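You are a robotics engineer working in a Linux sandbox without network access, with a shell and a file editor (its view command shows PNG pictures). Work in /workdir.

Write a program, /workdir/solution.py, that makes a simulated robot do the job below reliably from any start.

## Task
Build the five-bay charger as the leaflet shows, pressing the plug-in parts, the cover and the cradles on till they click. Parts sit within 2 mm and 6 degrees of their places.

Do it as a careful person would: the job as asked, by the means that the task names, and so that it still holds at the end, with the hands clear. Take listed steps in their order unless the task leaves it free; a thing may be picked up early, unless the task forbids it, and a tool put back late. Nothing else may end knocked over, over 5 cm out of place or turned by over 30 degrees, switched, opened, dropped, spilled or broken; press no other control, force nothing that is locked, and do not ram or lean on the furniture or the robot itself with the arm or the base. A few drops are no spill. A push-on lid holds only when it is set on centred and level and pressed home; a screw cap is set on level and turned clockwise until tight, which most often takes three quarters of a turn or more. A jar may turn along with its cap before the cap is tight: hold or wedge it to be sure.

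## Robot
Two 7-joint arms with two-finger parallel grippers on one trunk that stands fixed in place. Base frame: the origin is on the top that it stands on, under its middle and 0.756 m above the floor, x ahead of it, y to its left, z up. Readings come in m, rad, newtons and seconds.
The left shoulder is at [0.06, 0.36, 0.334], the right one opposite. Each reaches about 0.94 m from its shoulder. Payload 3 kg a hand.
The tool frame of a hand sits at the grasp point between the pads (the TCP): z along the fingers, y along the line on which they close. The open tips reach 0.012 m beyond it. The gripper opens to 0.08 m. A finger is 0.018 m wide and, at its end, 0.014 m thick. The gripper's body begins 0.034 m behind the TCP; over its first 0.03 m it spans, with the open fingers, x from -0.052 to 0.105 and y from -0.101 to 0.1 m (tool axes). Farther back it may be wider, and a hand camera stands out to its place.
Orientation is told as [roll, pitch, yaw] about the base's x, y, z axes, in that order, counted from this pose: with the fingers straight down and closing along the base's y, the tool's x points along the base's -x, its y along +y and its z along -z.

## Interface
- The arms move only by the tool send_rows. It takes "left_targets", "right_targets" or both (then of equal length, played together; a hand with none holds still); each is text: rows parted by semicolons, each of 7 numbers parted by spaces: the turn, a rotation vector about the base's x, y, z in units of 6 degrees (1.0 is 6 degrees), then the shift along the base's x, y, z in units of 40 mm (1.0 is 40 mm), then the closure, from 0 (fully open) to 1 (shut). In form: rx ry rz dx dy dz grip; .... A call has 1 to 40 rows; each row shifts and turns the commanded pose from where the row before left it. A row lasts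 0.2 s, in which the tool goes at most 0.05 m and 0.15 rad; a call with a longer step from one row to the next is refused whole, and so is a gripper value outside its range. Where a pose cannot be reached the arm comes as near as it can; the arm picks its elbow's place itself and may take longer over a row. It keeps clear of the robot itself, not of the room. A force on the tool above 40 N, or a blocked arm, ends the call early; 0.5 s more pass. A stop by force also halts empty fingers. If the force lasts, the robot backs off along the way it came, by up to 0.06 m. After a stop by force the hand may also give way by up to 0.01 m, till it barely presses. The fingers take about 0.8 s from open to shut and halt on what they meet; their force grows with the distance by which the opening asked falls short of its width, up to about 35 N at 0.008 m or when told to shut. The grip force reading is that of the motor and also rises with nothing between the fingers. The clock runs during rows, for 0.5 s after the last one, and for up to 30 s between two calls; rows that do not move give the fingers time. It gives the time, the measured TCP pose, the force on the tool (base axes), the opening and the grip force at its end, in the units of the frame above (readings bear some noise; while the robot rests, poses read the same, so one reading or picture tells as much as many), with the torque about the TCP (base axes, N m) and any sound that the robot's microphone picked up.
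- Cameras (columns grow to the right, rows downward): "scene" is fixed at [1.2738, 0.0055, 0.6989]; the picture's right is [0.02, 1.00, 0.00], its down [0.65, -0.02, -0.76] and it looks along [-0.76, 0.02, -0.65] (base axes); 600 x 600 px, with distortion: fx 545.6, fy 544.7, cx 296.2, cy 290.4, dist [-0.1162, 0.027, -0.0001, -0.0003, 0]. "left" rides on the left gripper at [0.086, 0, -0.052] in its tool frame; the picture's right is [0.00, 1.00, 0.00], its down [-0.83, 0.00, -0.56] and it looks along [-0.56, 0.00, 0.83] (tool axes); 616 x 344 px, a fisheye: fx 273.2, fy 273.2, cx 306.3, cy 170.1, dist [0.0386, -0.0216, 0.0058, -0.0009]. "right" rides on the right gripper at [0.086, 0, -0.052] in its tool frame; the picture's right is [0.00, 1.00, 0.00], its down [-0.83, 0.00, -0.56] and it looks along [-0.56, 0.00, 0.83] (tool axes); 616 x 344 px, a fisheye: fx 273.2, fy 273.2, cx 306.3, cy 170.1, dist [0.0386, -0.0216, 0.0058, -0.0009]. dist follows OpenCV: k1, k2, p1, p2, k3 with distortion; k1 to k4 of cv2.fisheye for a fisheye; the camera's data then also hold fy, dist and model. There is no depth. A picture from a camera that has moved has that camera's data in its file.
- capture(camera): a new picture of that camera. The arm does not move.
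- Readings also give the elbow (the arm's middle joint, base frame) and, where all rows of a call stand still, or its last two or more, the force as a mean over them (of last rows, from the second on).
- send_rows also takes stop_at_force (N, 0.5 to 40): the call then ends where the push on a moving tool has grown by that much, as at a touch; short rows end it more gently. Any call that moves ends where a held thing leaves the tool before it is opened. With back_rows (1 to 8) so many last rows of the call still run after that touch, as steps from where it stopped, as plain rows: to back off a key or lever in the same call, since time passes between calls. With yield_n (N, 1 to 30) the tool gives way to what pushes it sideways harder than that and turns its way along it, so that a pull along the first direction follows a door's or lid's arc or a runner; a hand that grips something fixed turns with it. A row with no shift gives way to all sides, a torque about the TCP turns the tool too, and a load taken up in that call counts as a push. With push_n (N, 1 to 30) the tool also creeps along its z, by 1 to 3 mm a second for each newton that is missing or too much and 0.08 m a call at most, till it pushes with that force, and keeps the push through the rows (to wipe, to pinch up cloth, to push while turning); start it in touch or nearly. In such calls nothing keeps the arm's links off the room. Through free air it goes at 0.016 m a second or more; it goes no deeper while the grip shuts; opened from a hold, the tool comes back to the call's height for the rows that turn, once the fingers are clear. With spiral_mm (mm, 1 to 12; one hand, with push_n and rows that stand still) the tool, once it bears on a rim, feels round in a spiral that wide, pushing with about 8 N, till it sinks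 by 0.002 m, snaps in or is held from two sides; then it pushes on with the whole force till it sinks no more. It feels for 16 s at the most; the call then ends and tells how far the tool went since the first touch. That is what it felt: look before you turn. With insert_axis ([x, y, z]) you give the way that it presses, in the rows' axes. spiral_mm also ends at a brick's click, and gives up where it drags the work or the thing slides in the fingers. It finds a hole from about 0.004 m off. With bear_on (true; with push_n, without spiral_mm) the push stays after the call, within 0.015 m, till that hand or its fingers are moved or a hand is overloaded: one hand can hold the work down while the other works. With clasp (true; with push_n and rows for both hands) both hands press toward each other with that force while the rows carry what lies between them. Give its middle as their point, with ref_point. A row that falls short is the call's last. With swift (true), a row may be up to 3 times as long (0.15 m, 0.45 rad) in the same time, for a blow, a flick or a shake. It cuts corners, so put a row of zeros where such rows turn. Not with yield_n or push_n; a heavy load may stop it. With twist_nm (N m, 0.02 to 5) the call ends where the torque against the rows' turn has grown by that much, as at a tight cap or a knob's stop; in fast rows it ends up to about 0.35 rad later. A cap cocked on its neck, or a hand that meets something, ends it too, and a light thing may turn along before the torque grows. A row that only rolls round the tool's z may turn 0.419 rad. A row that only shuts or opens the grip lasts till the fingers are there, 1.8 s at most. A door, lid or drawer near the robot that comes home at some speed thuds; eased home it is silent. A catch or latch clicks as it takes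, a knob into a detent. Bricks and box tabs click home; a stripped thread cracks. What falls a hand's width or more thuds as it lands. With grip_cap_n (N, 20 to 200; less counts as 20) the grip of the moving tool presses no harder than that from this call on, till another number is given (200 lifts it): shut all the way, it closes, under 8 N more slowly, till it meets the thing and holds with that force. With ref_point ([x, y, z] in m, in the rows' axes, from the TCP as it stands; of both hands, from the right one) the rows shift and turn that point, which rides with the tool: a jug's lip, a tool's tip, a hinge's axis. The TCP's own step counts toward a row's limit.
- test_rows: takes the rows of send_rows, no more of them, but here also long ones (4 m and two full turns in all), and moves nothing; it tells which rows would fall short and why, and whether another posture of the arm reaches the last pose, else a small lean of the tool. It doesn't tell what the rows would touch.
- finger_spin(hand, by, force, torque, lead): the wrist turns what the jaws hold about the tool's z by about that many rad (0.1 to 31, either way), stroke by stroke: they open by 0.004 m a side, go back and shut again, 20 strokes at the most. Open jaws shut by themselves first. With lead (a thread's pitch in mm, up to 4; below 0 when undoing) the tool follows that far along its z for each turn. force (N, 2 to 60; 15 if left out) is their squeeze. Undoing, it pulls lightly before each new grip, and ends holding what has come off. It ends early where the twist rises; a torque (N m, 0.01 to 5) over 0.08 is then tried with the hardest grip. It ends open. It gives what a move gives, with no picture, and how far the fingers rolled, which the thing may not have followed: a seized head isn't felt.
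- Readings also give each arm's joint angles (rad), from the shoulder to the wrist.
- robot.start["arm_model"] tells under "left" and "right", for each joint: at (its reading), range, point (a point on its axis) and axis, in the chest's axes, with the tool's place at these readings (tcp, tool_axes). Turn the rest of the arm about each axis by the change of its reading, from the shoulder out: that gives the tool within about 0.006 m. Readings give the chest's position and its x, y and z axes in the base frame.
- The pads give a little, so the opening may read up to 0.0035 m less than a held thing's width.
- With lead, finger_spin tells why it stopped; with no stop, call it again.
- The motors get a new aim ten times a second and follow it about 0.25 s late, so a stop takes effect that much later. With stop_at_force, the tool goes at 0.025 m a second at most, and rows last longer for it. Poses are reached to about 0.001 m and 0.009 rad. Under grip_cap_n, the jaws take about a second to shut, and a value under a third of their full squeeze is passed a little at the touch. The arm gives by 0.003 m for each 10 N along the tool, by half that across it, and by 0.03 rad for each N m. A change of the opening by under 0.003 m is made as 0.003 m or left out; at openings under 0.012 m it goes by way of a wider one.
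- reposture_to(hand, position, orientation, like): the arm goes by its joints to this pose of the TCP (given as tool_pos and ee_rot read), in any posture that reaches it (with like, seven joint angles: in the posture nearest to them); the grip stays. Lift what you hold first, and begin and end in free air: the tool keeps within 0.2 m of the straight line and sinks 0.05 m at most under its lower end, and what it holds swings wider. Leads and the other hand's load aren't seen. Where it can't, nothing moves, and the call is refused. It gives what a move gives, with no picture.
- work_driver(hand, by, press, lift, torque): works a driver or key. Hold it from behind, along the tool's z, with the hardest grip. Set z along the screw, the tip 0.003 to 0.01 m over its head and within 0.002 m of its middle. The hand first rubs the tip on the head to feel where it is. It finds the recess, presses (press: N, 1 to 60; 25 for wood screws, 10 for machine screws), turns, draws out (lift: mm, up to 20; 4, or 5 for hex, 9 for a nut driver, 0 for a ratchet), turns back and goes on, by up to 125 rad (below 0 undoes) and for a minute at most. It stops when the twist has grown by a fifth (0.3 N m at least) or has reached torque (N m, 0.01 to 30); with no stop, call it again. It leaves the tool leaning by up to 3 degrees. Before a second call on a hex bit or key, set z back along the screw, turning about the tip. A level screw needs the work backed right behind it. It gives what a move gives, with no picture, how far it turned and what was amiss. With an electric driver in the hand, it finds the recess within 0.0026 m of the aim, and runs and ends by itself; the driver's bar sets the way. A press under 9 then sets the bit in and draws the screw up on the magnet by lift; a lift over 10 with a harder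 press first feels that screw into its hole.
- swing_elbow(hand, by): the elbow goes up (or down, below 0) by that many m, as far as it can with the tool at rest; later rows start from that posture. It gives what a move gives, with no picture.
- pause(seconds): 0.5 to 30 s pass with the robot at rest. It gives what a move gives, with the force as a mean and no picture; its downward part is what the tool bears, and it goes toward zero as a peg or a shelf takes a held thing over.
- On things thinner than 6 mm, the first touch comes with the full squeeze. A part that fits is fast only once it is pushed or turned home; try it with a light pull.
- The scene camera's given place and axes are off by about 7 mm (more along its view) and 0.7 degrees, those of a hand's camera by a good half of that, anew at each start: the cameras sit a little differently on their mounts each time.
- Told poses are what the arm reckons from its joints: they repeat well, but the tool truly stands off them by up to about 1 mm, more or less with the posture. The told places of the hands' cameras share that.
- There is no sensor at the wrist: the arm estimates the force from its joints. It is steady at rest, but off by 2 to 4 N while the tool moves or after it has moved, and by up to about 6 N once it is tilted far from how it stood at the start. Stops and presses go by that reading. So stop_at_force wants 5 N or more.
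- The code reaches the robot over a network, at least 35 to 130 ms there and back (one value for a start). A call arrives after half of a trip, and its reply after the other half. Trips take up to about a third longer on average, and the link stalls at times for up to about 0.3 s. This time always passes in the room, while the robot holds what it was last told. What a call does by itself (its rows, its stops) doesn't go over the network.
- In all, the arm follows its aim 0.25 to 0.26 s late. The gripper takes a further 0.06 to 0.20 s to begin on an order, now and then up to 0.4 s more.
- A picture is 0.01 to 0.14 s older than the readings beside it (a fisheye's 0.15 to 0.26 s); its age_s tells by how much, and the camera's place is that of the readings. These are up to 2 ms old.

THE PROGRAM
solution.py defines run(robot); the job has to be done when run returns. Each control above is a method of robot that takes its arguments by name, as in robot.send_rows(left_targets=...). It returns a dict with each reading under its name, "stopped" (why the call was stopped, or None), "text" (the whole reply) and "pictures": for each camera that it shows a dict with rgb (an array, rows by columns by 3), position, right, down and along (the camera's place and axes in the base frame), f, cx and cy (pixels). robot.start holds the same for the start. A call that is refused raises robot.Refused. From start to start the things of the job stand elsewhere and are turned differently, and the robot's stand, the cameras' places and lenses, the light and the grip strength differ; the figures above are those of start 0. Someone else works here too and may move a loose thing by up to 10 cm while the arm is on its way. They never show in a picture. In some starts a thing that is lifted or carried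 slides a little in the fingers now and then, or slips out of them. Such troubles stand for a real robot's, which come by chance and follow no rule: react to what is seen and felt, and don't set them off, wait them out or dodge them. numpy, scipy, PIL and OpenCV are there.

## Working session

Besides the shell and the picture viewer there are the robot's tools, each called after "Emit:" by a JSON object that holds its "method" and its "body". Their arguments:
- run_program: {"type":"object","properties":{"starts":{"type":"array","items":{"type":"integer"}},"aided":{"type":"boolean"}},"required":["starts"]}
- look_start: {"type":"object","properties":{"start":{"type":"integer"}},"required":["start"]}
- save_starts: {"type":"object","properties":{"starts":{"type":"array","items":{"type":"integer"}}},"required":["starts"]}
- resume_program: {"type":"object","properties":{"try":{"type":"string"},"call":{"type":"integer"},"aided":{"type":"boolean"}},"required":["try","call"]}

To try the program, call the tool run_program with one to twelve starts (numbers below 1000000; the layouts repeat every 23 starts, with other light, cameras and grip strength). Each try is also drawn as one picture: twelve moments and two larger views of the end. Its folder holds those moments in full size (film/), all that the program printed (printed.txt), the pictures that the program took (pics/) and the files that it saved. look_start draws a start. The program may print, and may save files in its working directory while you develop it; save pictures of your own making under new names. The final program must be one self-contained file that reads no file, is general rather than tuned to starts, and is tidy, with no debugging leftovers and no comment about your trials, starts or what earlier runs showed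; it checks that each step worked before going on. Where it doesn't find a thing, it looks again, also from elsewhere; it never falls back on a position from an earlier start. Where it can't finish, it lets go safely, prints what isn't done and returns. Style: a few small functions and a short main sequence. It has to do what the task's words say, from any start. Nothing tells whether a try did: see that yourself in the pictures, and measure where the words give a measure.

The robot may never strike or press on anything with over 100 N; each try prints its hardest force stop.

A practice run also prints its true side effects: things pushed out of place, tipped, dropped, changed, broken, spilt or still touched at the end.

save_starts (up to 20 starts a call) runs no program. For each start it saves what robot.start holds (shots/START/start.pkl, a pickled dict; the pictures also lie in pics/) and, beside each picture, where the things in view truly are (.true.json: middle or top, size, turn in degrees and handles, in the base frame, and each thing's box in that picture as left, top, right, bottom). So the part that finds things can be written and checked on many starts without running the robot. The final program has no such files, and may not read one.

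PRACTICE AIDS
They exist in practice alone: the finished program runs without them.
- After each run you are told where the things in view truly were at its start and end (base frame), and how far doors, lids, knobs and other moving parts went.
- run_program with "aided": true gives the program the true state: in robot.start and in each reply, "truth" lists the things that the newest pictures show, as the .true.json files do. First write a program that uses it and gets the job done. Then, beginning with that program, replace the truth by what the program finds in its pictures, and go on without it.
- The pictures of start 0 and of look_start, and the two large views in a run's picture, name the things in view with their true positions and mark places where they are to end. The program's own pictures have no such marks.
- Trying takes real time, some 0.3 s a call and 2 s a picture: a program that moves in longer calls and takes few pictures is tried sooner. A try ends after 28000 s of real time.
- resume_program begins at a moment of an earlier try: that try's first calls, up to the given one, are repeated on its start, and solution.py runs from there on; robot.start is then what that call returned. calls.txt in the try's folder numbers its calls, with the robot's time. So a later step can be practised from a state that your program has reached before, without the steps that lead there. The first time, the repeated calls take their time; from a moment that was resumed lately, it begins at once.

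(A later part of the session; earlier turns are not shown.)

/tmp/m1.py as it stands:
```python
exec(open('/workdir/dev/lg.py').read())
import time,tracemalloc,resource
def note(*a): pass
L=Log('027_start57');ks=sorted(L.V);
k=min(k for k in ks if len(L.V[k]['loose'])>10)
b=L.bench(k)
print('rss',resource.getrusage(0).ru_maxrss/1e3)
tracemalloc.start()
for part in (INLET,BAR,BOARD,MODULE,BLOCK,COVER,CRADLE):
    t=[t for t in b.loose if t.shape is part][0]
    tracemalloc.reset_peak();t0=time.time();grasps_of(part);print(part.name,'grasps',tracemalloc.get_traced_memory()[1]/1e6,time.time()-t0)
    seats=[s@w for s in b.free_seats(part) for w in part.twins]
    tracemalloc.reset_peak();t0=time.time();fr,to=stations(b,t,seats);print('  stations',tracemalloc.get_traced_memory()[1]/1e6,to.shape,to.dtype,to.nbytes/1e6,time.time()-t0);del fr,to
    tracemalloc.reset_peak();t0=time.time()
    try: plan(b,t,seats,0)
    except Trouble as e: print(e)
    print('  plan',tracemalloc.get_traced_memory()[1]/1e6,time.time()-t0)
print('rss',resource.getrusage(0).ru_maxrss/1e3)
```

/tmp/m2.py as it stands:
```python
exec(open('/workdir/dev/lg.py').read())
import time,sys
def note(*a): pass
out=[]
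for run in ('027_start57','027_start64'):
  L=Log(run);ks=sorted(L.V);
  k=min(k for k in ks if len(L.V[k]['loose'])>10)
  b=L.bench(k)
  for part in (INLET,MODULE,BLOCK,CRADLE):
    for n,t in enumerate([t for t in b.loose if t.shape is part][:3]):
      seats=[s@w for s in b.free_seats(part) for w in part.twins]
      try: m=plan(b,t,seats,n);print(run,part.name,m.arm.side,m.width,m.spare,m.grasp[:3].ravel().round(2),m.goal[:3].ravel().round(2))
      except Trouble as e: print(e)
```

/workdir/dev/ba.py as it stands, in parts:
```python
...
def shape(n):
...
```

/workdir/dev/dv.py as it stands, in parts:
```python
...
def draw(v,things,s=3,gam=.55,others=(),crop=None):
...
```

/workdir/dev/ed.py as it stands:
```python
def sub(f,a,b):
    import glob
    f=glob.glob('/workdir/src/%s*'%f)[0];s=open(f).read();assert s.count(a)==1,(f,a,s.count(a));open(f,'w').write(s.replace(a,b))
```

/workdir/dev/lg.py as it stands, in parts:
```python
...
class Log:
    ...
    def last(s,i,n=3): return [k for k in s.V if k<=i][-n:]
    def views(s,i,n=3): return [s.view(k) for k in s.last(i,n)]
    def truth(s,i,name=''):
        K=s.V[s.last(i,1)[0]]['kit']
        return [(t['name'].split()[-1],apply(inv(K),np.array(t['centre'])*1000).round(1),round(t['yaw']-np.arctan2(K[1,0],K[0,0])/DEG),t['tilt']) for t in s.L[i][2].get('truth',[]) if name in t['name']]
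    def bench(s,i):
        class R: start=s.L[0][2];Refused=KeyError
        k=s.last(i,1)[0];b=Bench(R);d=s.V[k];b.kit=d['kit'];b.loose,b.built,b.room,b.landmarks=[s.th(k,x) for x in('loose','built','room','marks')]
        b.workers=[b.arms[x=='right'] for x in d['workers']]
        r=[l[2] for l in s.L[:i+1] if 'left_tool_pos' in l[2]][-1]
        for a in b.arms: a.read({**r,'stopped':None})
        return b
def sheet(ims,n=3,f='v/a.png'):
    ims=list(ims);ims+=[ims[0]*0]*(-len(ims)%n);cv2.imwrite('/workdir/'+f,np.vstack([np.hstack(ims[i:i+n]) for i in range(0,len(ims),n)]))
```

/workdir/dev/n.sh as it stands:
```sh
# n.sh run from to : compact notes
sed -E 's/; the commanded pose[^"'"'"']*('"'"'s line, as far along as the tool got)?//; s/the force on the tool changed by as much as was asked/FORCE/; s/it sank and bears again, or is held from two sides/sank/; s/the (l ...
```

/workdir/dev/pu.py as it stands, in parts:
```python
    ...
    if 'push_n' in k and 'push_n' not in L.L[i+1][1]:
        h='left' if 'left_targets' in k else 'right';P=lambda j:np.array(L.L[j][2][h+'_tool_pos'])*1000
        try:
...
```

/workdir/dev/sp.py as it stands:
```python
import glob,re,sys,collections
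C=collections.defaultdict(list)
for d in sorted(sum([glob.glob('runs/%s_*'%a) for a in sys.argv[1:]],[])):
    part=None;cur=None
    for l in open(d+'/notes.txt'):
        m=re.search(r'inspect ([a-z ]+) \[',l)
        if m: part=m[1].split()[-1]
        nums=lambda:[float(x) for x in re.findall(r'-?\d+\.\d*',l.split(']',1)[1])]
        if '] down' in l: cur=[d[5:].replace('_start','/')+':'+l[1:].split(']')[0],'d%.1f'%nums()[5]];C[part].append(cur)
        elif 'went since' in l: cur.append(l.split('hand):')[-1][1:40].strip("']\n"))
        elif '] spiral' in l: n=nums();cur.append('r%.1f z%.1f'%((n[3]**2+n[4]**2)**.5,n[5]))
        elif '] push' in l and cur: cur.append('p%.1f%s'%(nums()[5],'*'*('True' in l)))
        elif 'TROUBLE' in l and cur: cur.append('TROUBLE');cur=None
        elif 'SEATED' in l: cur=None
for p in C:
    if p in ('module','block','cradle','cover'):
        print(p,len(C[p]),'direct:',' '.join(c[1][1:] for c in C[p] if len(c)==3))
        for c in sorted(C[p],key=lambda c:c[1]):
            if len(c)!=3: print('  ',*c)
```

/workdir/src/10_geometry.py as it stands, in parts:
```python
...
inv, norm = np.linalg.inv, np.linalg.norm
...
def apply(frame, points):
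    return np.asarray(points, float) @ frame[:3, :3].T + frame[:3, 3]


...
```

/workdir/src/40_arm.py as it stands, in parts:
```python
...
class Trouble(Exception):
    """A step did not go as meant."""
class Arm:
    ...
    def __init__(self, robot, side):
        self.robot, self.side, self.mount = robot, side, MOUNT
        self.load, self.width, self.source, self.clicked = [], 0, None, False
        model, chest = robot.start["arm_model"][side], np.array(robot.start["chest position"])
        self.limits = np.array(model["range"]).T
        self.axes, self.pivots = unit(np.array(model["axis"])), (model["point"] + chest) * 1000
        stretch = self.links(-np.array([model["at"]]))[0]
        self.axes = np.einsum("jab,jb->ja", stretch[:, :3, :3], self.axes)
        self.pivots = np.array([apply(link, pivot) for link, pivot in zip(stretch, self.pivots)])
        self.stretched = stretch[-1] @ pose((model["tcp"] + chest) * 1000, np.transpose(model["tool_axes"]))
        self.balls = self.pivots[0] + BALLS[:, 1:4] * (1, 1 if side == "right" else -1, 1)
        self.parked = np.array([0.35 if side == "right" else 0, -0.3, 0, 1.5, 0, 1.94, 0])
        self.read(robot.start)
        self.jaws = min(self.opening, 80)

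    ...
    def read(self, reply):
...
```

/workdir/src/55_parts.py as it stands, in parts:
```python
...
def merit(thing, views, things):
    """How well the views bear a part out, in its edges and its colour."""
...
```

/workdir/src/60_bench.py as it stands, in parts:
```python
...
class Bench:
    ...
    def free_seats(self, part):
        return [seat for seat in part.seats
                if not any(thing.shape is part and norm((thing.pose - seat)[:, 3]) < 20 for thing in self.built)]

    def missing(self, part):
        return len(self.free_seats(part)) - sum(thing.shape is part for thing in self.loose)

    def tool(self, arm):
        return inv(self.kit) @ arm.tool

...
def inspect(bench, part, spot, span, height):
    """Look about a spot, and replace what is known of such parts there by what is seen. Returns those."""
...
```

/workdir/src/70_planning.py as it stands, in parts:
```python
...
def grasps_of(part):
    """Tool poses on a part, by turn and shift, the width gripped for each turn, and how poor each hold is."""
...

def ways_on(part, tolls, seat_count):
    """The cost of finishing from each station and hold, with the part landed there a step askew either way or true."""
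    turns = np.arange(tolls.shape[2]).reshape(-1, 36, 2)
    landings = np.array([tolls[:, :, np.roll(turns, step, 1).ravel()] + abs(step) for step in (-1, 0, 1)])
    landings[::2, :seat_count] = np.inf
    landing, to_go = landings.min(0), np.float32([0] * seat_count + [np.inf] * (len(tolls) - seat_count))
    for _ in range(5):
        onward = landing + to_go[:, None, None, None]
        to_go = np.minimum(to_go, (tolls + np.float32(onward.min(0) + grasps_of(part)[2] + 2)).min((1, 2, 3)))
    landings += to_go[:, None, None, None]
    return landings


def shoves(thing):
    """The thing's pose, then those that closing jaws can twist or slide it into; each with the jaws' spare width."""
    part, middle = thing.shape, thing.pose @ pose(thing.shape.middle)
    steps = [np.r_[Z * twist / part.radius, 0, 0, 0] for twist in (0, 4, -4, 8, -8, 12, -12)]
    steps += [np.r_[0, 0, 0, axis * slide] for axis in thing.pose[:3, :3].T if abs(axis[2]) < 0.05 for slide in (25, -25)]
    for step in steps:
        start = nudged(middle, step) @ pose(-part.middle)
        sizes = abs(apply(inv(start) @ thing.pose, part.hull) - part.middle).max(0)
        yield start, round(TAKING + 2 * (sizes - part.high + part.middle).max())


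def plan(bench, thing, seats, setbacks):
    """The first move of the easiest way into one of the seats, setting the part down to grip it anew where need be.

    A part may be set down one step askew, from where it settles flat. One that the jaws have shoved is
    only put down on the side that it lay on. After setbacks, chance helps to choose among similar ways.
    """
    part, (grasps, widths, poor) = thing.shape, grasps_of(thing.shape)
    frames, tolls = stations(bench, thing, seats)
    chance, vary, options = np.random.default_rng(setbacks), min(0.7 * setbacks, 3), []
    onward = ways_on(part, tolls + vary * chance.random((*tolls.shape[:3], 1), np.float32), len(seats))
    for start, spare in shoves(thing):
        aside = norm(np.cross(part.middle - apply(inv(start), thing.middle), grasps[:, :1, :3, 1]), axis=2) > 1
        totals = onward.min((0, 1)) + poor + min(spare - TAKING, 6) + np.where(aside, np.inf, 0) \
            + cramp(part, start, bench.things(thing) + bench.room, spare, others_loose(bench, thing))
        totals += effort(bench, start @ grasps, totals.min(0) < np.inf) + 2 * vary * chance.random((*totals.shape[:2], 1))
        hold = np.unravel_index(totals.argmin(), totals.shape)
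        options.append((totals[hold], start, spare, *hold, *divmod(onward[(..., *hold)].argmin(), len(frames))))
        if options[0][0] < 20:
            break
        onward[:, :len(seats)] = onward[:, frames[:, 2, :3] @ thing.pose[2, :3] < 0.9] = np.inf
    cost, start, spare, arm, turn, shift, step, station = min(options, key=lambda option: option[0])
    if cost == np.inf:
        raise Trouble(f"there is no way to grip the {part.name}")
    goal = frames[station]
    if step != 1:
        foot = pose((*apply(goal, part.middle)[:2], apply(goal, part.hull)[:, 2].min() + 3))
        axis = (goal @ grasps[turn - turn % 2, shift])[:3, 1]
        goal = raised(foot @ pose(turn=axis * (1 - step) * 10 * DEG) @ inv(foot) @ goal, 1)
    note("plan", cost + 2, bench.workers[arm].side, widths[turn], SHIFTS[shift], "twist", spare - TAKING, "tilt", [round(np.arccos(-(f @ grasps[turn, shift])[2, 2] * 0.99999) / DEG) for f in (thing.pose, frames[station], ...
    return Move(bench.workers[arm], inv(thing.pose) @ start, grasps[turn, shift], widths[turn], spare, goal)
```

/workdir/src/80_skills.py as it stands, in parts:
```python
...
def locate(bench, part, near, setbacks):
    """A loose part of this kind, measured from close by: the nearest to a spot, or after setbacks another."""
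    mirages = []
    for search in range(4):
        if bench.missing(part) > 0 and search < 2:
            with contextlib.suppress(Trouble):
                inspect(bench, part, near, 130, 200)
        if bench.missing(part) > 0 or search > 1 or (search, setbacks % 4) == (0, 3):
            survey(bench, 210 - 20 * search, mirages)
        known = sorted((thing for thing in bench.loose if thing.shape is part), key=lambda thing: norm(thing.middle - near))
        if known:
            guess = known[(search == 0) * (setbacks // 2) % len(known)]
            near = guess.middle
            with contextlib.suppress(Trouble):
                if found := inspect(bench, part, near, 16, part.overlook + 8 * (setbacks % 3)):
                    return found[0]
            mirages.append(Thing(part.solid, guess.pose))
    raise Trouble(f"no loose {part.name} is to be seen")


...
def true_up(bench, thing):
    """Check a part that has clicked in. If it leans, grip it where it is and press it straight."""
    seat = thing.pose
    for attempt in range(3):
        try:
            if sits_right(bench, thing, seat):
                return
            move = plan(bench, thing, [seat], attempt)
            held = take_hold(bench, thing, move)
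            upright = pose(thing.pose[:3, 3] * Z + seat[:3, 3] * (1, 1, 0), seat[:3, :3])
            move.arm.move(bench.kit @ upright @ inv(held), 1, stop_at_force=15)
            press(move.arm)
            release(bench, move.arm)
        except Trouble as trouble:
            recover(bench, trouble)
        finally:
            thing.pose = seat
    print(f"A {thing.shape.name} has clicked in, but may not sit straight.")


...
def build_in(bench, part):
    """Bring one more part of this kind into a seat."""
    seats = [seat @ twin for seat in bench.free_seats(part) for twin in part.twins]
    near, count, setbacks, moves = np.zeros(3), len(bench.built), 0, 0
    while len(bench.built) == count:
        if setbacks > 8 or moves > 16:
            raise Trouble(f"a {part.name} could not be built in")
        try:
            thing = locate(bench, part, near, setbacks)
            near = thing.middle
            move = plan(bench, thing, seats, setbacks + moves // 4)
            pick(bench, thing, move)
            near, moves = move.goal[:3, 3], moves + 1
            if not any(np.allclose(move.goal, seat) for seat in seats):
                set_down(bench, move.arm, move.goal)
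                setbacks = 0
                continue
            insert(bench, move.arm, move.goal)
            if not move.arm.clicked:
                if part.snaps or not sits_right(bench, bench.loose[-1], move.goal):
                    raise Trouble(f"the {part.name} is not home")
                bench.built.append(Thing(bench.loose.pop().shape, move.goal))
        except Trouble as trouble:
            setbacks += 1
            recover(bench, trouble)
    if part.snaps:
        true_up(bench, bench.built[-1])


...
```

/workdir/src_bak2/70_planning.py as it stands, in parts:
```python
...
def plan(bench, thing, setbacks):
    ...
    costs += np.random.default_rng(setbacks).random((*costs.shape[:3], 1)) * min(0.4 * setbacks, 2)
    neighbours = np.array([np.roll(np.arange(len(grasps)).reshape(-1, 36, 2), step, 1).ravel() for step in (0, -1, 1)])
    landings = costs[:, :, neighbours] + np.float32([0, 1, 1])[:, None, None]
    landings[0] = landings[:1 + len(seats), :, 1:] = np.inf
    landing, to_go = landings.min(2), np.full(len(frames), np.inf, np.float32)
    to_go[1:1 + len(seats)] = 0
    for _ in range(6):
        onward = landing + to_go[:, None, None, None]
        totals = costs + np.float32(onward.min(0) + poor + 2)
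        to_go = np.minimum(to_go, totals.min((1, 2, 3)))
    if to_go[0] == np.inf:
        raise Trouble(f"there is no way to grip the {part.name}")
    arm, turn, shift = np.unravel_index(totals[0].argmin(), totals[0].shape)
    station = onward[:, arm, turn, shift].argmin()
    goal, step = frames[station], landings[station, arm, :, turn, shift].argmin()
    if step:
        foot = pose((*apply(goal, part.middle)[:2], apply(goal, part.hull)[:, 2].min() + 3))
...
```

```bash
cd /workdir && cat > /tmp/e.py <<'E'
exec(open('dev/ed.py').read())
s=open('src/70_planning.py').read()
a=s.index('def ways_on');b=s.index('def shoves')
s=s[:a]+'''def landings(toll):
    """A station's tolls, for a part that is put down there a step askew one way, true, and askew the other way."""
    turns = np.arange(toll.shape[1]).reshape(-1, 36, 2)
    return np.array([toll[:, np.roll(turns, step, 1).ravel()] + abs(step) for step in (-1, 0, 1)])


def ways_on(part, tolls, seat_count):
    """The cost of finishing, for each station and hold that the part may be put down with."""
    costs = tolls.copy()
    for cost in costs[seat_count:]:
        cost[:] = landings(cost).min(0)
    to_go = np.float32([0] * seat_count + [np.inf] * (len(tolls) - seat_count))
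    for _ in range(5):
        onward = functools.reduce(np.minimum, map(np.add, costs, to_go)) + np.float32(grasps_of(part)[2] + 2)
        to_go = np.minimum(to_go, [(toll + onward).min() for toll in tolls])
    costs += to_go[:, None, None, None]
    return costs


'''+s[b:]
open('src/70_planning.py','w').write(s)
sub('70','''    onward = ways_on(part, tolls + vary * chance.random((*tolls.shape[:3], 1), np.float32), len(seats))
''','''    tolls += vary * chance.random((*tolls.shape[:3], 1), np.float32)
    onward = ways_on(part, tolls, len(seats))
''')
sub('70','onward.min((0, 1)) + poor','onward.min(0) + poor')
sub('70','*hold, *divmod(onward[(..., *hold)].argmin(), len(frames))))','*hold, onward[(..., *hold)].argmin()))')
sub('70','onward[:, :len(seats)] = onward[:, frames','onward[:len(seats)] = onward[frames')
sub('70','arm, turn, shift, step, station = min','arm, turn, shift, station = min')
sub('70','''    goal = frames[station]
    if step != 1:
''','''    goal, step = frames[station], landings(tolls[station])[:, arm, turn, shift].argmin()
    if station >= len(seats) and step != 1:
''')
E
python3 /tmp/e.py && python3 /tmp/m2.py > /tmp/m2_new.txt; diff /tmp/m2_old.txt /tmp/m2_new.txt; python3 /tmp/m1.py
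```

```text
rss 181.276
power inlet grasps 35.904009 3.4220967292785645
  stations 104.164462 (181, 2, 216, 195) float32 60.98976 4.2512102127075195
  plan 168.003236 6.225186109542847
ballast bar grasps 41.657946 2.604027271270752
  stations 128.436295 (52, 2, 216, 195) float32 17.52192 3.6944804191589355
  plan 128.437107 7.054045915603638
circuit board grasps 43.289029 0.9940133094787598
  stations 17.775086 (1, 2, 72, 195) float32 0.11232 0.4062979221343994
  plan 18.113087 0.766136884689331
controller module grasps 47.252687 1.8201351165771484
  stations 86.518731 (194, 2, 144, 195) float32 43.58016 7.804239988327026
  plan 133.036043 12.880742073059082
contact block grasps 53.127984 2.683053731918335
  stations 111.867812 (166, 2, 216, 195) float32 55.93536 11.521196365356445
  plan 192.157782 13.07285475730896
cover grasps 56.810125 1.861673355102539
  stations 53.472657 (1, 2, 144, 195) float32 0.22464 0.5612926483154297
  plan 53.473651 4.0417938232421875
cradle grasps 60.630463 1.7575907707214355
  stations 96.686104 (185, 2, 144, 195) float32 41.5584 4.514240264892578
  plan 152.66733 8.05963683128357
rss 378.528
```

```bash
cd /workdir && grep -h -c "" runs/027*/notes.txt | head -20; grep -i "leant\|REFUSED\|TROUBLE\|pinch\|board end" runs/027*/notes.txt | cut -c1-220; python3 dev/sp.py 027 | tail -40
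```

```text
280
4
299
278
4
276
277
298
284
319
317
runs/027_start49/notes.txt:[557] board end -91.97 -0.44
runs/027_start56/notes.txt:[309] TROUBLE the contact block slipped out of the fingers
runs/027_start56/notes.txt:[518] TROUBLE the contact block slipped out of the fingers
runs/027_start56/notes.txt:[541] TROUBLE the contact block slipped out of the fingers
runs/027_start56/notes.txt:[643] board end 92.0 0.46
runs/027_start57/notes.txt:[552] board end 92.12 -2.31
runs/027_start57/notes.txt:[557] pinch 92.12 [ 0.17 -0.29  0.16 -0.09 -0.53  0.14] 30.3 [-2.2 -1.4  1.6]
runs/027_start57/notes.txt:[558] pinch 92.12 [ 4.18  0.12  0.09 -0.39 -1.86  1.74] 30.0 [ 0.4 -0.1 -2.9]
runs/027_start57/notes.txt:[559] pinch 92.12 [-3.38 -0.4  -0.03  0.15  0.87  1.54] 30.0 [-1.7 -2.   6.6]
runs/027_start57/notes.txt:[560] pinch 92.12 [ 3.09 -0.29 -0.01  0.13 -1.54  0.24] 29.7 [ 1.  -0.5  2. ]
runs/027_start57/notes.txt:[561] pinch 92.12 [-2.69 -0.29  0.21  0.22  0.79  1.24] 29.7 [-4.7 -0.3 10.5]
runs/027_start57/notes.txt:[562] pinch 92.12 [ 3.5  -0.62  0.23  0.18 -1.9   0.24] 29.4 [-1.3  0.5  5.5]
runs/027_start57/notes.txt:[563] pinch 92.12 [-3.32 -0.12  0.21  0.23  0.94  0.24] 27.0 [-3.   1.9  9. ]
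runs/027_start57/notes.txt:[572] board end -92.05 0.39
runs/027_start62/notes.txt:[525] board end -92.55 0.29
runs/027_start64/notes.txt:[585] board end 91.56 0.41
runs/027_start65/notes.txt:[576] board end -92.53 0.43
runs/027_start66/notes.txt:[577] board end -91.28 0.44
runs/027_start67/notes.txt:[190] TROUBLE the circuit board slipped out of the fingers
runs/027_start67/notes.txt:[612] board end -92.56 0.49
runs/027_start67/notes.txt:[818] TROUBLE the cradle slipped out of the fingers
runs/027_start67/notes.txt:[838] TROUBLE the fingers missed the cradle
runs/027_start67/notes.txt:[856] TROUBLE the fingers missed the cradle
runs/027_start68/notes.txt:[146] TROUBLE the ballast bar slipped out of the fingers
runs/027_start68/notes.txt:[179] TROUBLE the fingers missed the ballast bar
runs/027_start68/notes.txt:[196] TROUBLE the fingers missed the ballast bar
runs/027_start68/notes.txt:[344] TROUBLE the contact block no longer lies where it was
runs/027_start68/notes.txt:[689] board end -92.53 0.2
runs/027_start68/notes.txt:[777] TROUBLE the cradle slipped out of the fingers
   027/67:593 d3.8 it sank and bears again, or is held fro r3.4 z1.9 p0.5*
   027/66:467 d3.9 it sank and bears again, or is held fro r2.3 z1.7 p1.7 p0.2*
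   027/49:413 d4.0 it sank and bears again, or is held fro r3.0 z1.6 p0.2*
   027/49:538 d4.0 it sank and bears again, or is held fro r0.9 z0.5 p0.5*
   027/64:284 d4.0 it sank and bears again, or is held fro r1.5 z0.4 p0.3*
   027/65:295 d4.0 it sank and bears again, or is held fro r0.7 z0.9 p-0.1*
   027/65:557 d4.0 it sank and bears again, or is held fro r4.4 z1.8 p0.7*
   027/62:506 d4.1 it sank and bears again, or is held fro r3.1 z1.6 p0.3*
   027/65:337 d4.1 it sank and bears again, or is held fro r1.9 z-0.0 p-0.2*
   027/68:583 d4.1 it sank and bears again, or is held fro r0.7 z0.6 p0.6*
   027/57:342 d4.2 it sank and bears again, or is held fro r2.4 z1.5 p-0.4*
   027/56:492 d4.3 it sank and bears again, or is held fro r2.0 z1.9 p0.8*
   027/62:279 d4.3 it sank and bears again, or is held fro r2.6 z1.5 p0.5*
   027/56:425 d4.4 it sank and bears again, or is held fro r2.6 z1.9 p0.8*
   027/64:566 d4.4 it sank and bears again, or is held fro r3.7 z1.7 p0.7*
   027/68:385 d4.4 386] TEXT ['the left tool went since th r3.1 z1.7 p-0.2*
   027/66:558 d4.5 it sank and bears again, or is held fro r2.0 z2.2 p1.0*
   027/68:670 d5.5 it sank and bears again, or is held fro r4.2 z2.4 p1.1*
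cover 9 direct: 1.4 1.0 1.5 1.8 1.3 1.6 0.8 1.5
   027/67:634 d3.3 635] TEXT ['the left tool went since th r3.1 z2.7 p1.4*
cradle 45 direct: 1.6 2.1 2.8 2.1 2.4 2.4 1.8 2.2 2.5 2.0 2.0 1.9 1.5 2.4 2.3 2.4 2.2 2.1 1.9 1.8 2.6 1.8 2.2 1.4 2.5 1.8
   027/62:724 d1.7 p2.0 p0.4*
   027/62:759 d2.0 p2.1 p0.7*
   027/68:958 d2.0 p2.1 p0.7*
   027/67:749 d2.1 p2.2 p1.0*
   027/67:787 d2.1 p2.2 p0.9*
   027/67:707 d2.4 p2.6 p1.1*
   027/57:751 d4.2 it sank and bears again, or is held fro r1.6 z1.7 p0.6*
   027/65:746 d4.2 it sank and bears again, or is held fro r0.7 z1.9 p0.7*
   027/65:786 d4.4 it sank and bears again, or is held fro r1.9 z2.3 p1.1*
   027/66:627 d4.4 it sank and bears again, or is held fro r1.5 z2.6 p1.2*
   027/57:627 d4.5 it sank and bears again, or is held fro r2.4 z2.4 p0.8*
   027/66:763 d4.5 it sank and bears again, or is held fro r1.7 z1.6 p0.3*
   027/49:763 d4.7 it sank and bears again, or is held fro r2.1 z2.1 p0.6*
   027/49:617 d4.8 it sank and bears again, or is held fro r2.2 z2.6 p1.0*
   027/65:671 d5.0 it sank and bears again, or is held fro r2.6 z1.0 p1.0*
   027/65:709 d5.6 it sank and bears again, or is held fro r1.3 z3.0 p1.6*
   027/67:669 d5.6 it sank and bears again, or is held fro r2.1 z1.4 p1.4*
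   027/67:920 d5.8 it sank and bears again, or is held fro r1.8 z2.0 p0.8*
   027/57:681 d7.2 it sank and bears again, or is held fro r1.3 z3.6 p2.1*
```

```bash
cd /workdir && bash dev/n.sh 027_start67 805 890 230; echo; bash dev/n.sh 027_start68 135 225 230
```

```text
[810] inspect cradle [-315 115.38 14.23] 16 ([-315 , 115.1, 14.], .73
[810] plan 4.4 left 48.0 [0 0 -8.] twist 0 tilt [0, 0, 0] [-46 0 36.] [0 0 1.]
[813] last look [-.01 -.07 -.05 -.06 .28 -.43] .73 .73 124
[815] gripped 48.0 47.6 [.58 -.49 -.35] [1.7 -1.1 2.7]
[818] TEXT ['stopped (left hand: the held thing left the tool']
[818] TROUBLE the cradle slipped out of the fingers
[825] inspect cradle [-46 0 36.] 130 ([12.3, 27.2, 62.1], .43
[831] inspect cradle [12.32 27.24 62.08] 16 ([1.9, 10.5, 57.7], .52
[831] plan 17.07 left 38.0 [-1.5 0 -6.] twist 0 tilt [28, 50, 50] [168.5 180 24.] [0 1 .]
[836] last look [-0 -0 -0 -0 .01 -.01] .14 .52 14
[838] gripped 38.0 .0 [.21 .41 .06] [2.1 -.3 2.3]
[838] TROUBLE the fingers missed the cradle
[849] inspect cradle [1.86 10.45 57.69] 16 ([.6, 4.8, 53.9], .5
[849] plan 19.36 left 38.0 [0 0 -12.] twist 0 tilt [32, 50, 50] [168.5 180 24.] [0 1 .]
[854] last look [-.43 -.18 -.01 -.02 .56 -1.23] .58 .5 42
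[856] gripped 38.0 .0 [-.59 .39 -.17] [1.8 -1.2 2.6]
[856] TROUBLE the fingers missed the cradle

[137] inspect ballast bar [-251.1 223.7 5.] 16 ([-250.7, 224 , 3.9], .63
[137] plan 7.93 left 16.0 [-3 0 -14.] twist 0 tilt [11, 10, 10] [-50 0 2.5] [0 0 1.]
[141] last look [.07 .34 -.13 -.21 .07 .41] .65 .63 95
[143] gripped 16.0 15.2 [.09 .11 -.02] [0 -1.1 1.4]
[146] TEXT ['stopped (left hand: the held thing left the tool']
[146] TROUBLE the ballast bar slipped out of the fingers
[153] inspect ballast bar [-50 0 2.5] 130 ([-49.3, 20.9, 7.4], .53
[159] inspect ballast bar [-49.33 20.94 7.41] 16
[165] inspect ballast bar [-49.33 20.94 7.41] 130 ([48.4, 147.2, 32.2], .54
[171] inspect ballast bar [48.39 147.19 32.21] 16 ([47.6, 144.4, 29.3], .45
[171] plan 6.47 left 16.0 [0 0 -12.] twist 0 tilt [0, 0, 0] [-50 0 2.5] [0 0 1.]
[177] last look [.12 .06 -.06 .16 -.4 -.08] .4 .45 101
[179] gripped 16.0 .0 [-.08 -.5 .79] [-.8 1.3 1.4]
[179] TROUBLE the fingers missed the ballast bar
[188] inspect ballast bar [47.59 144.4 29.3] 16 ([90.3, 154.7, 32.5], .47
[188] plan 22.78 left 10.0 [0 0 -8.] twist 0 tilt [10, 10, 10] [197.5 184.33 8.] [0 1 .]
[194] last look [-.1 .05 .02 .08 .42 .03] .26 .47 98
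[196] gripped 10.0 .0 [.09 .27 .87] [-.7 .7 1.3]
[196] TROUBLE the fingers missed the ballast bar
```

```bash
cd /workdir && bash dev/n.sh 027_start67 857 925 330; echo; bash dev/n.sh 027_start68 197 275 330; cat > /tmp/v.py <<'E'
exec(open('/workdir/dev/lg.py').read())
ims=[]
for run,i,name in (('027_start67',831,'cradle'),('027_start68',159,'bar'),('027_start68',171,'bar')):
    L=Log(run);print(L.truth(i,name))
    for v in L.views(i): ims.append(draw(v,[],1))
sheet(ims)
E
python3 /tmp/v.py
```

```text
[903] inspect cradle [-220.19 36.11 14.08] 16 ([-220.3, 36 , 14.1], .73
[903] plan 6.2 left 48.0 [0 0 -13.] twist 0 tilt [30, 30, 30] [-46 0 36.] [0 0 1.]
[906] last look [.05 -.21 .08 -.14 .02 .16] .8 .73 141
[908] gripped 48.0 47.6 [.82 -.07 .14] [1.1 -.4 1.8]
[913] load [-.1 -.01 .05 -.13 .06 -.25] .7 47.6 T[-1 .9 -1.] -0
[913] line [.03 -.05 .1 .02 1.44 -12.42] .81
[915] load [-.06 -.01 .01 .01 -.02 -.04] .7 47.6 T[-.1 .6 -1.] -0
[915] line [.04 -.08 .15 .9 -.19 -.41] .63
[917] load [-.04 -.01 0 .02 -.01 -.02] .73 47.6 T[-.4 .2 -1.] -0
[917] line [.05 -.1 .09 -.82 -.38 .63] .65
[919] load [-.03 -.01 -0 .03 .02 -.02] .67 47.6 T[-.7 .4 -1.6] -0
[919] line [.09 -.11 .14 .3 -.3 .13] .62
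[920] TEXT ["stop 10: FORCE"]
[920] down [.39 .01 .06 -.33 -.78 5.78] [1.1 -.4 3.1] 
[921] TEXT ['went: [-.001, -.0006, -.0035]', 'stop 12: sank']
[922] spiral [.34 -1.3 -.27 -1.43 -1.08 1.98] [4 1.8 3.1]
[923] TEXT ['heard: snap']
[924] push [.15 -1.08 -.24 -.63 -.88 .78] [6.2 3.4 19.5] True [-.23 .11 -1.]

[242] inspect ballast bar [-213.09 130.61 4.88] 16 ([-213.1, 130.7, 4.7], .72
[242] plan 8.06 right 16.0 [0 0 -12.] twist 0 tilt [0, 0, 0] [-50 0 2.5] [0 0 1.]
[248] last look [.31 -.18 -.25 0 .06 .34] .8 .72 71
[250] gripped 16.0 15.2 [.02 -.44 .52] [-.7 .3 .6]
[255] load [.01 -.01 .11 -.18 .11 -.24] .62 15.0 T[.5 -.4 -.2] -0
[255] line [.22 -.22 -.39 -1.2 -.15 -11.76] .77
[257] load [-.01 .01 .06 .02 0 .03] .63 15.0 T[.6 -.7 -.4] 1
[257] line [-.32 -.13 .18 .31 -.23 -.15] .78
[258] down [.05 .24 -.18 -.4 -.21 .25] [-.8 -1.1 2.9] 
[260] push [.21 .07 -.06 .2 .29 .05] [-.7 -.5 1.1]
[271] SEATED ballast bar [.32 -.08 -.21 .21 .3 .53] .72
[('cradle', array([-91.8,  -0.8,  43.9]), 0, 0), ('cradle', array([91.9, -1.1, 43.9]), 0, 0), ('cradle', array([-220. ,   36. ,   12.9]), 56, 0), ('cradle', array([ 0.4, -1.3, 43.9]), 0, 0), ('cradle', array([46.5, -1.6, 43.9]), 0, 0)]
[('bar', array([-212.2,  132. ,    4.4]), 60, 0), ('bar', array([49.6, -0.4,  7.4]), -180, 0)]
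[('bar', array([-212.7,  131.7,    4.5]), 60, 0), ('bar', array([49.4, -0.4,  7.5]), -180, 0)]
```

View /workdir/v/a.png

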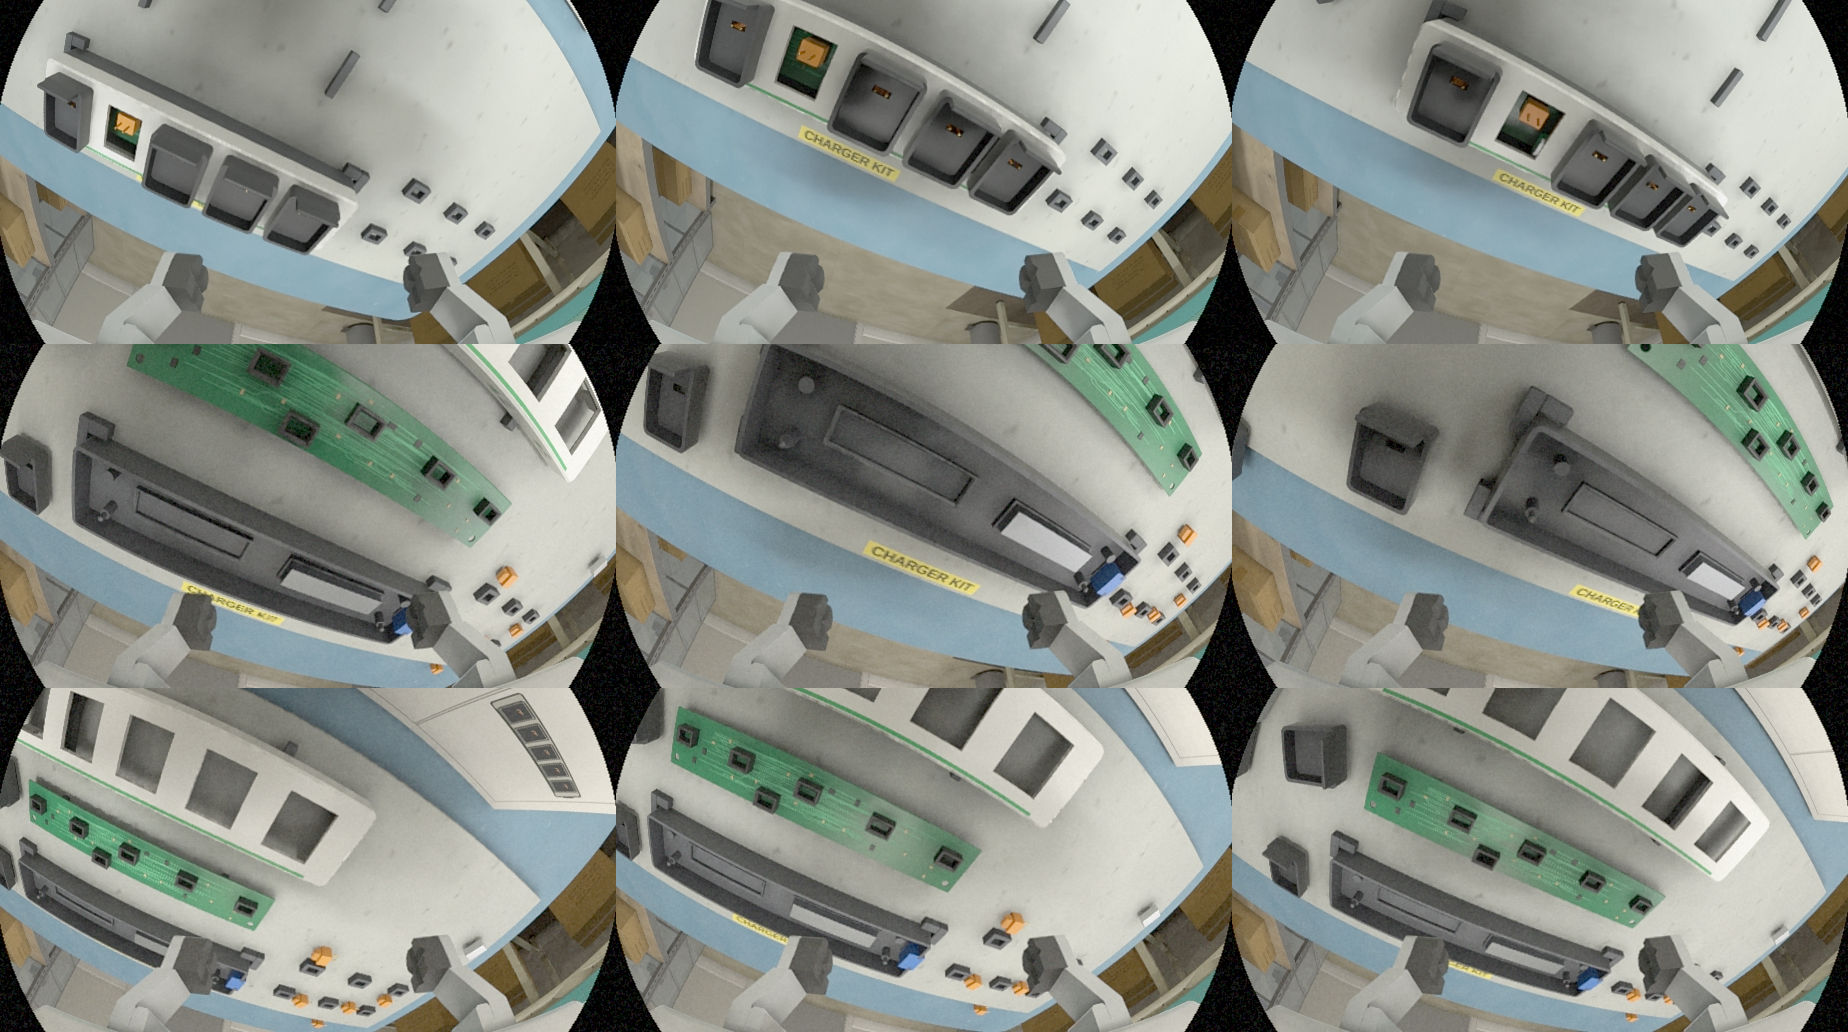

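```bash
cd /workdir && cat > /tmp/v.py <<'E'
exec(open('/workdir/dev/lg.py').read())
import re,os
for f in sorted(glob.glob('runs/0[12]*/notes.txt')):
    run=f.split('/')[1]
    if run[:3] not in ('016','017','018','019','020','021','027') or not os.path.exists(f.replace('notes.txt','log.pkl')): continue
    N=open(f).read().split('\n');L=None
    for j,l in enumerate(N):
        if 'slipped out' in l:
            L=L or Log(run);i=int(l[1:l.index(']')]);K=L.V[L.last(i,1)[0]]['kit'];n,k,r=L.L[i]
            side=k.get('hand') or ('left' if 'left_targets' in k else 'right')
            nxt=[x[:150] for x in N[j:j+4] if 'inspect' in x][:1]
            print(run,i,n,apply(inv(K),np.array(r[side+'_tool_pos'])*1000).round(),apply(inv(K),np.array(k['position'])*1000).round() if 'position' in k else '',nxt)
E
python3 /tmp/v.py | sed 's/np.float64//g;s/array//g;s/  */ /g'
```

```text
016_start15 175 send_rows [ 0. 100. 53.] ['[184] inspect circuit board [-0.15 93.36 12.2 ] 130 (([-0.5, 95. , 12.3]), (0.74))']
016_start15 432 reposture_to [257. -3. 49.] [238. 182. 44.] ['[441] inspect contact block [234.67 183.08 6. ] 130']
016_start15 512 reposture_to [262. 97. 71.] [266. 84. 72.] ['[519] inspect contact block [296. 44.48 8.95] 130 (([201.6, 84.2, 6. ]), (0.7))']
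016_start15 691 send_rows [ 31. 172. 51.] ['[700] inspect cover [ 31.28 171.79 13.78] 130 (([ 31.3, 171.9, 14.1]), (0.6))']
016_start15 745 reposture_to [ 39. -62. 90.] [ 40. -62. 90.] ['[752] inspect cradle [92. 0. 36.] 130 (([ 35.9, -53.4, 14.5]), (0.76))']
016_start5 425 send_rows [264. 5. 30.] ['[434] inspect contact block [263.89 3.46 6.14] 130 (([257.7, -47.2, 6. ]), (0.61)) (([258.9, 78.9, 6. ]), (0.6)']
027_start56 309 send_rows [231. 6. 32.] ['[318] inspect contact block [232.81 5.71 6.03] 130 (([233.2, 7.7, 6. ]), (0.69)) (([268.4, -39.4, 6. ]), (0.66']
027_start56 518 send_rows [315. 38. 31.] ['[527] inspect contact block [315.23 39.63 6.05] 130 (([314.3, 39.5, 6. ]), (0.6))']
027_start56 541 send_rows [314. 39. 31.] ['[550] inspect contact block [314.21 39.64 6. ] 130 (([314.6, 39.5, 6. ]), (0.61))']
027_start67 190 send_rows [-0. 99. 52.] ['[199] inspect circuit board [-0.12 93.13 11.79] 130 (([ 0.2, 94. , 11.9]), (0.8))']
027_start67 818 reposture_to [-202. 40. 101.] [-196. 38. 100.] ['[825] inspect cradle [-46. 0. 36.] 130 (([12.3, 27.2, 62.1]), (0.43))']
027_start68 146 reposture_to [-209. 120. 102.] [-178. 84. 101.] ['[153] inspect ballast bar [-50. 0. 2.5] 130 (([-49.3, 20.9, 7.4]), (0.53))']
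027_start68 777 reposture_to [-74. 44. 97.] [ 93. 0. 111.] ['[784] inspect cradle [92. 0. 36.] 130']
```

```bash
cd /workdir && cat > /tmp/e.py <<'E'
exec(open('dev/ed.py').read())
sub('60','''    def missing(self, part):
        return len(self.free_seats(part)) - sum(thing.shape is part for thing in self.loose)
''','''    def missing(self, part, least=-1):
        """How many such parts are neither built in nor found with more than the least merit."""
        return len(self.free_seats(part)) - sum(thing.shape is part and thing.merit > least for thing in self.loose)
''')
sub('80','''        if bench.missing(part) > 0 and search < 2:
            with contextlib.suppress(Trouble):
                inspect(bench, part, near, 130, 200)
        if bench.missing(part) > 0 or search > 1 or (search, setbacks % 4) == (0, 3):
''','''        lost = bench.missing(part) > 0
        if lost and search < 2:
            with contextlib.suppress(Trouble):
                inspect(bench, part, near, 130, 200)
        if lost and bench.missing(part, 0.58) > 0 or search > 1 or (search, setbacks % 4) == (0, 3):
''')
sub('80','''            raise Trouble(f"a {part.name} could not be built in")
        try:
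''','''            raise Trouble(f"a {part.name} could not be built in")
        move = None
        try:
''')
sub('80','''        except Trouble as trouble:
            setbacks += 1
''','''        except Trouble as trouble:
            if move and bench.missing(part) > 0:
                near = bench.tool(move.arm)[:3, 3] * (1, 1, 0)
            setbacks += 1
''')
E
python3 /tmp/e.py; cat src/*.py | grep -v '^\s*note(' | awk 'length>120{print length": "$0}'
```

```text
125:               [b for s in SIDES for half in ((110, 60), (90, 90), (60, 110)) for b in box(*half, 0, 200, 60, s * 360)], 0.01)
123:         miss = steps[2:-2][best[1]] + (contrast > 0) * (after - before) / np.maximum(8 * here - 4 * (before + after), 1e-9)
128:         frames = np.array([pose((0, y, TABLE.high[2]), Z * turn * DEG) @ pose(turn=X * 60 * DEG) for turn in range(-24, 25, 2)])
125:     scores = sum(likeness(FINGER, finger.pose[None], shifts[None], [view], 1.2) for view, own in views for finger in own[:2])
129:     views = sorted(views, key=lambda view: -view.sees(rim, things).mean() * unit(view.eye - spot)[2] / norm(view.eye - spot))[:4]
122:         return View(picture, self.tool(arm) @ arm.mount, placed(inv(arm.mount), fingers(arm.opening, FINGER) + WRIST[:1]))
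127:         tools = np.array([pose(target, Z * heading) @ DOWN @ pose(turn=Y * tilt) @ pose(-MOUNT[:3, 3] - spot * (height + more))
122:             bench.room = [leaflet, Thing(TABLE, np.eye(4)), Thing(OUT_OF_BOUNDS, np.eye(4)), Thing(STAND, inv(bench.kit))]
123: SHIFTS = np.array([(x, 0, z) for x in (-12, -9, -6.5, -4.5, -3, -1.5, 0, 1.5, 3, 4.5, 6.5, 9, 12) for z in range(-16, -1)])
122:     steps += [np.r_[0, 0, 0, axis * slide] for axis in thing.pose[:3, :3].T if abs(axis[2]) < 0.05 for slide in (25, -25)]
122:         totals += effort(bench, start @ grasps, totals.min(0) < np.inf) + 2 * vary * chance.random((*totals.shape[:2], 1))
124:         known = sorted((thing for thing in bench.loose if thing.shape is part), key=lambda thing: norm(thing.middle - near))
123:     """Bring the part just over its goal, looking till it is within the next slack. Returns the tool's pose at the goal."""
123:     """Press down till it clicks. The arm's give steers it sideways, so it aims against that, to keep the push straight."""
```

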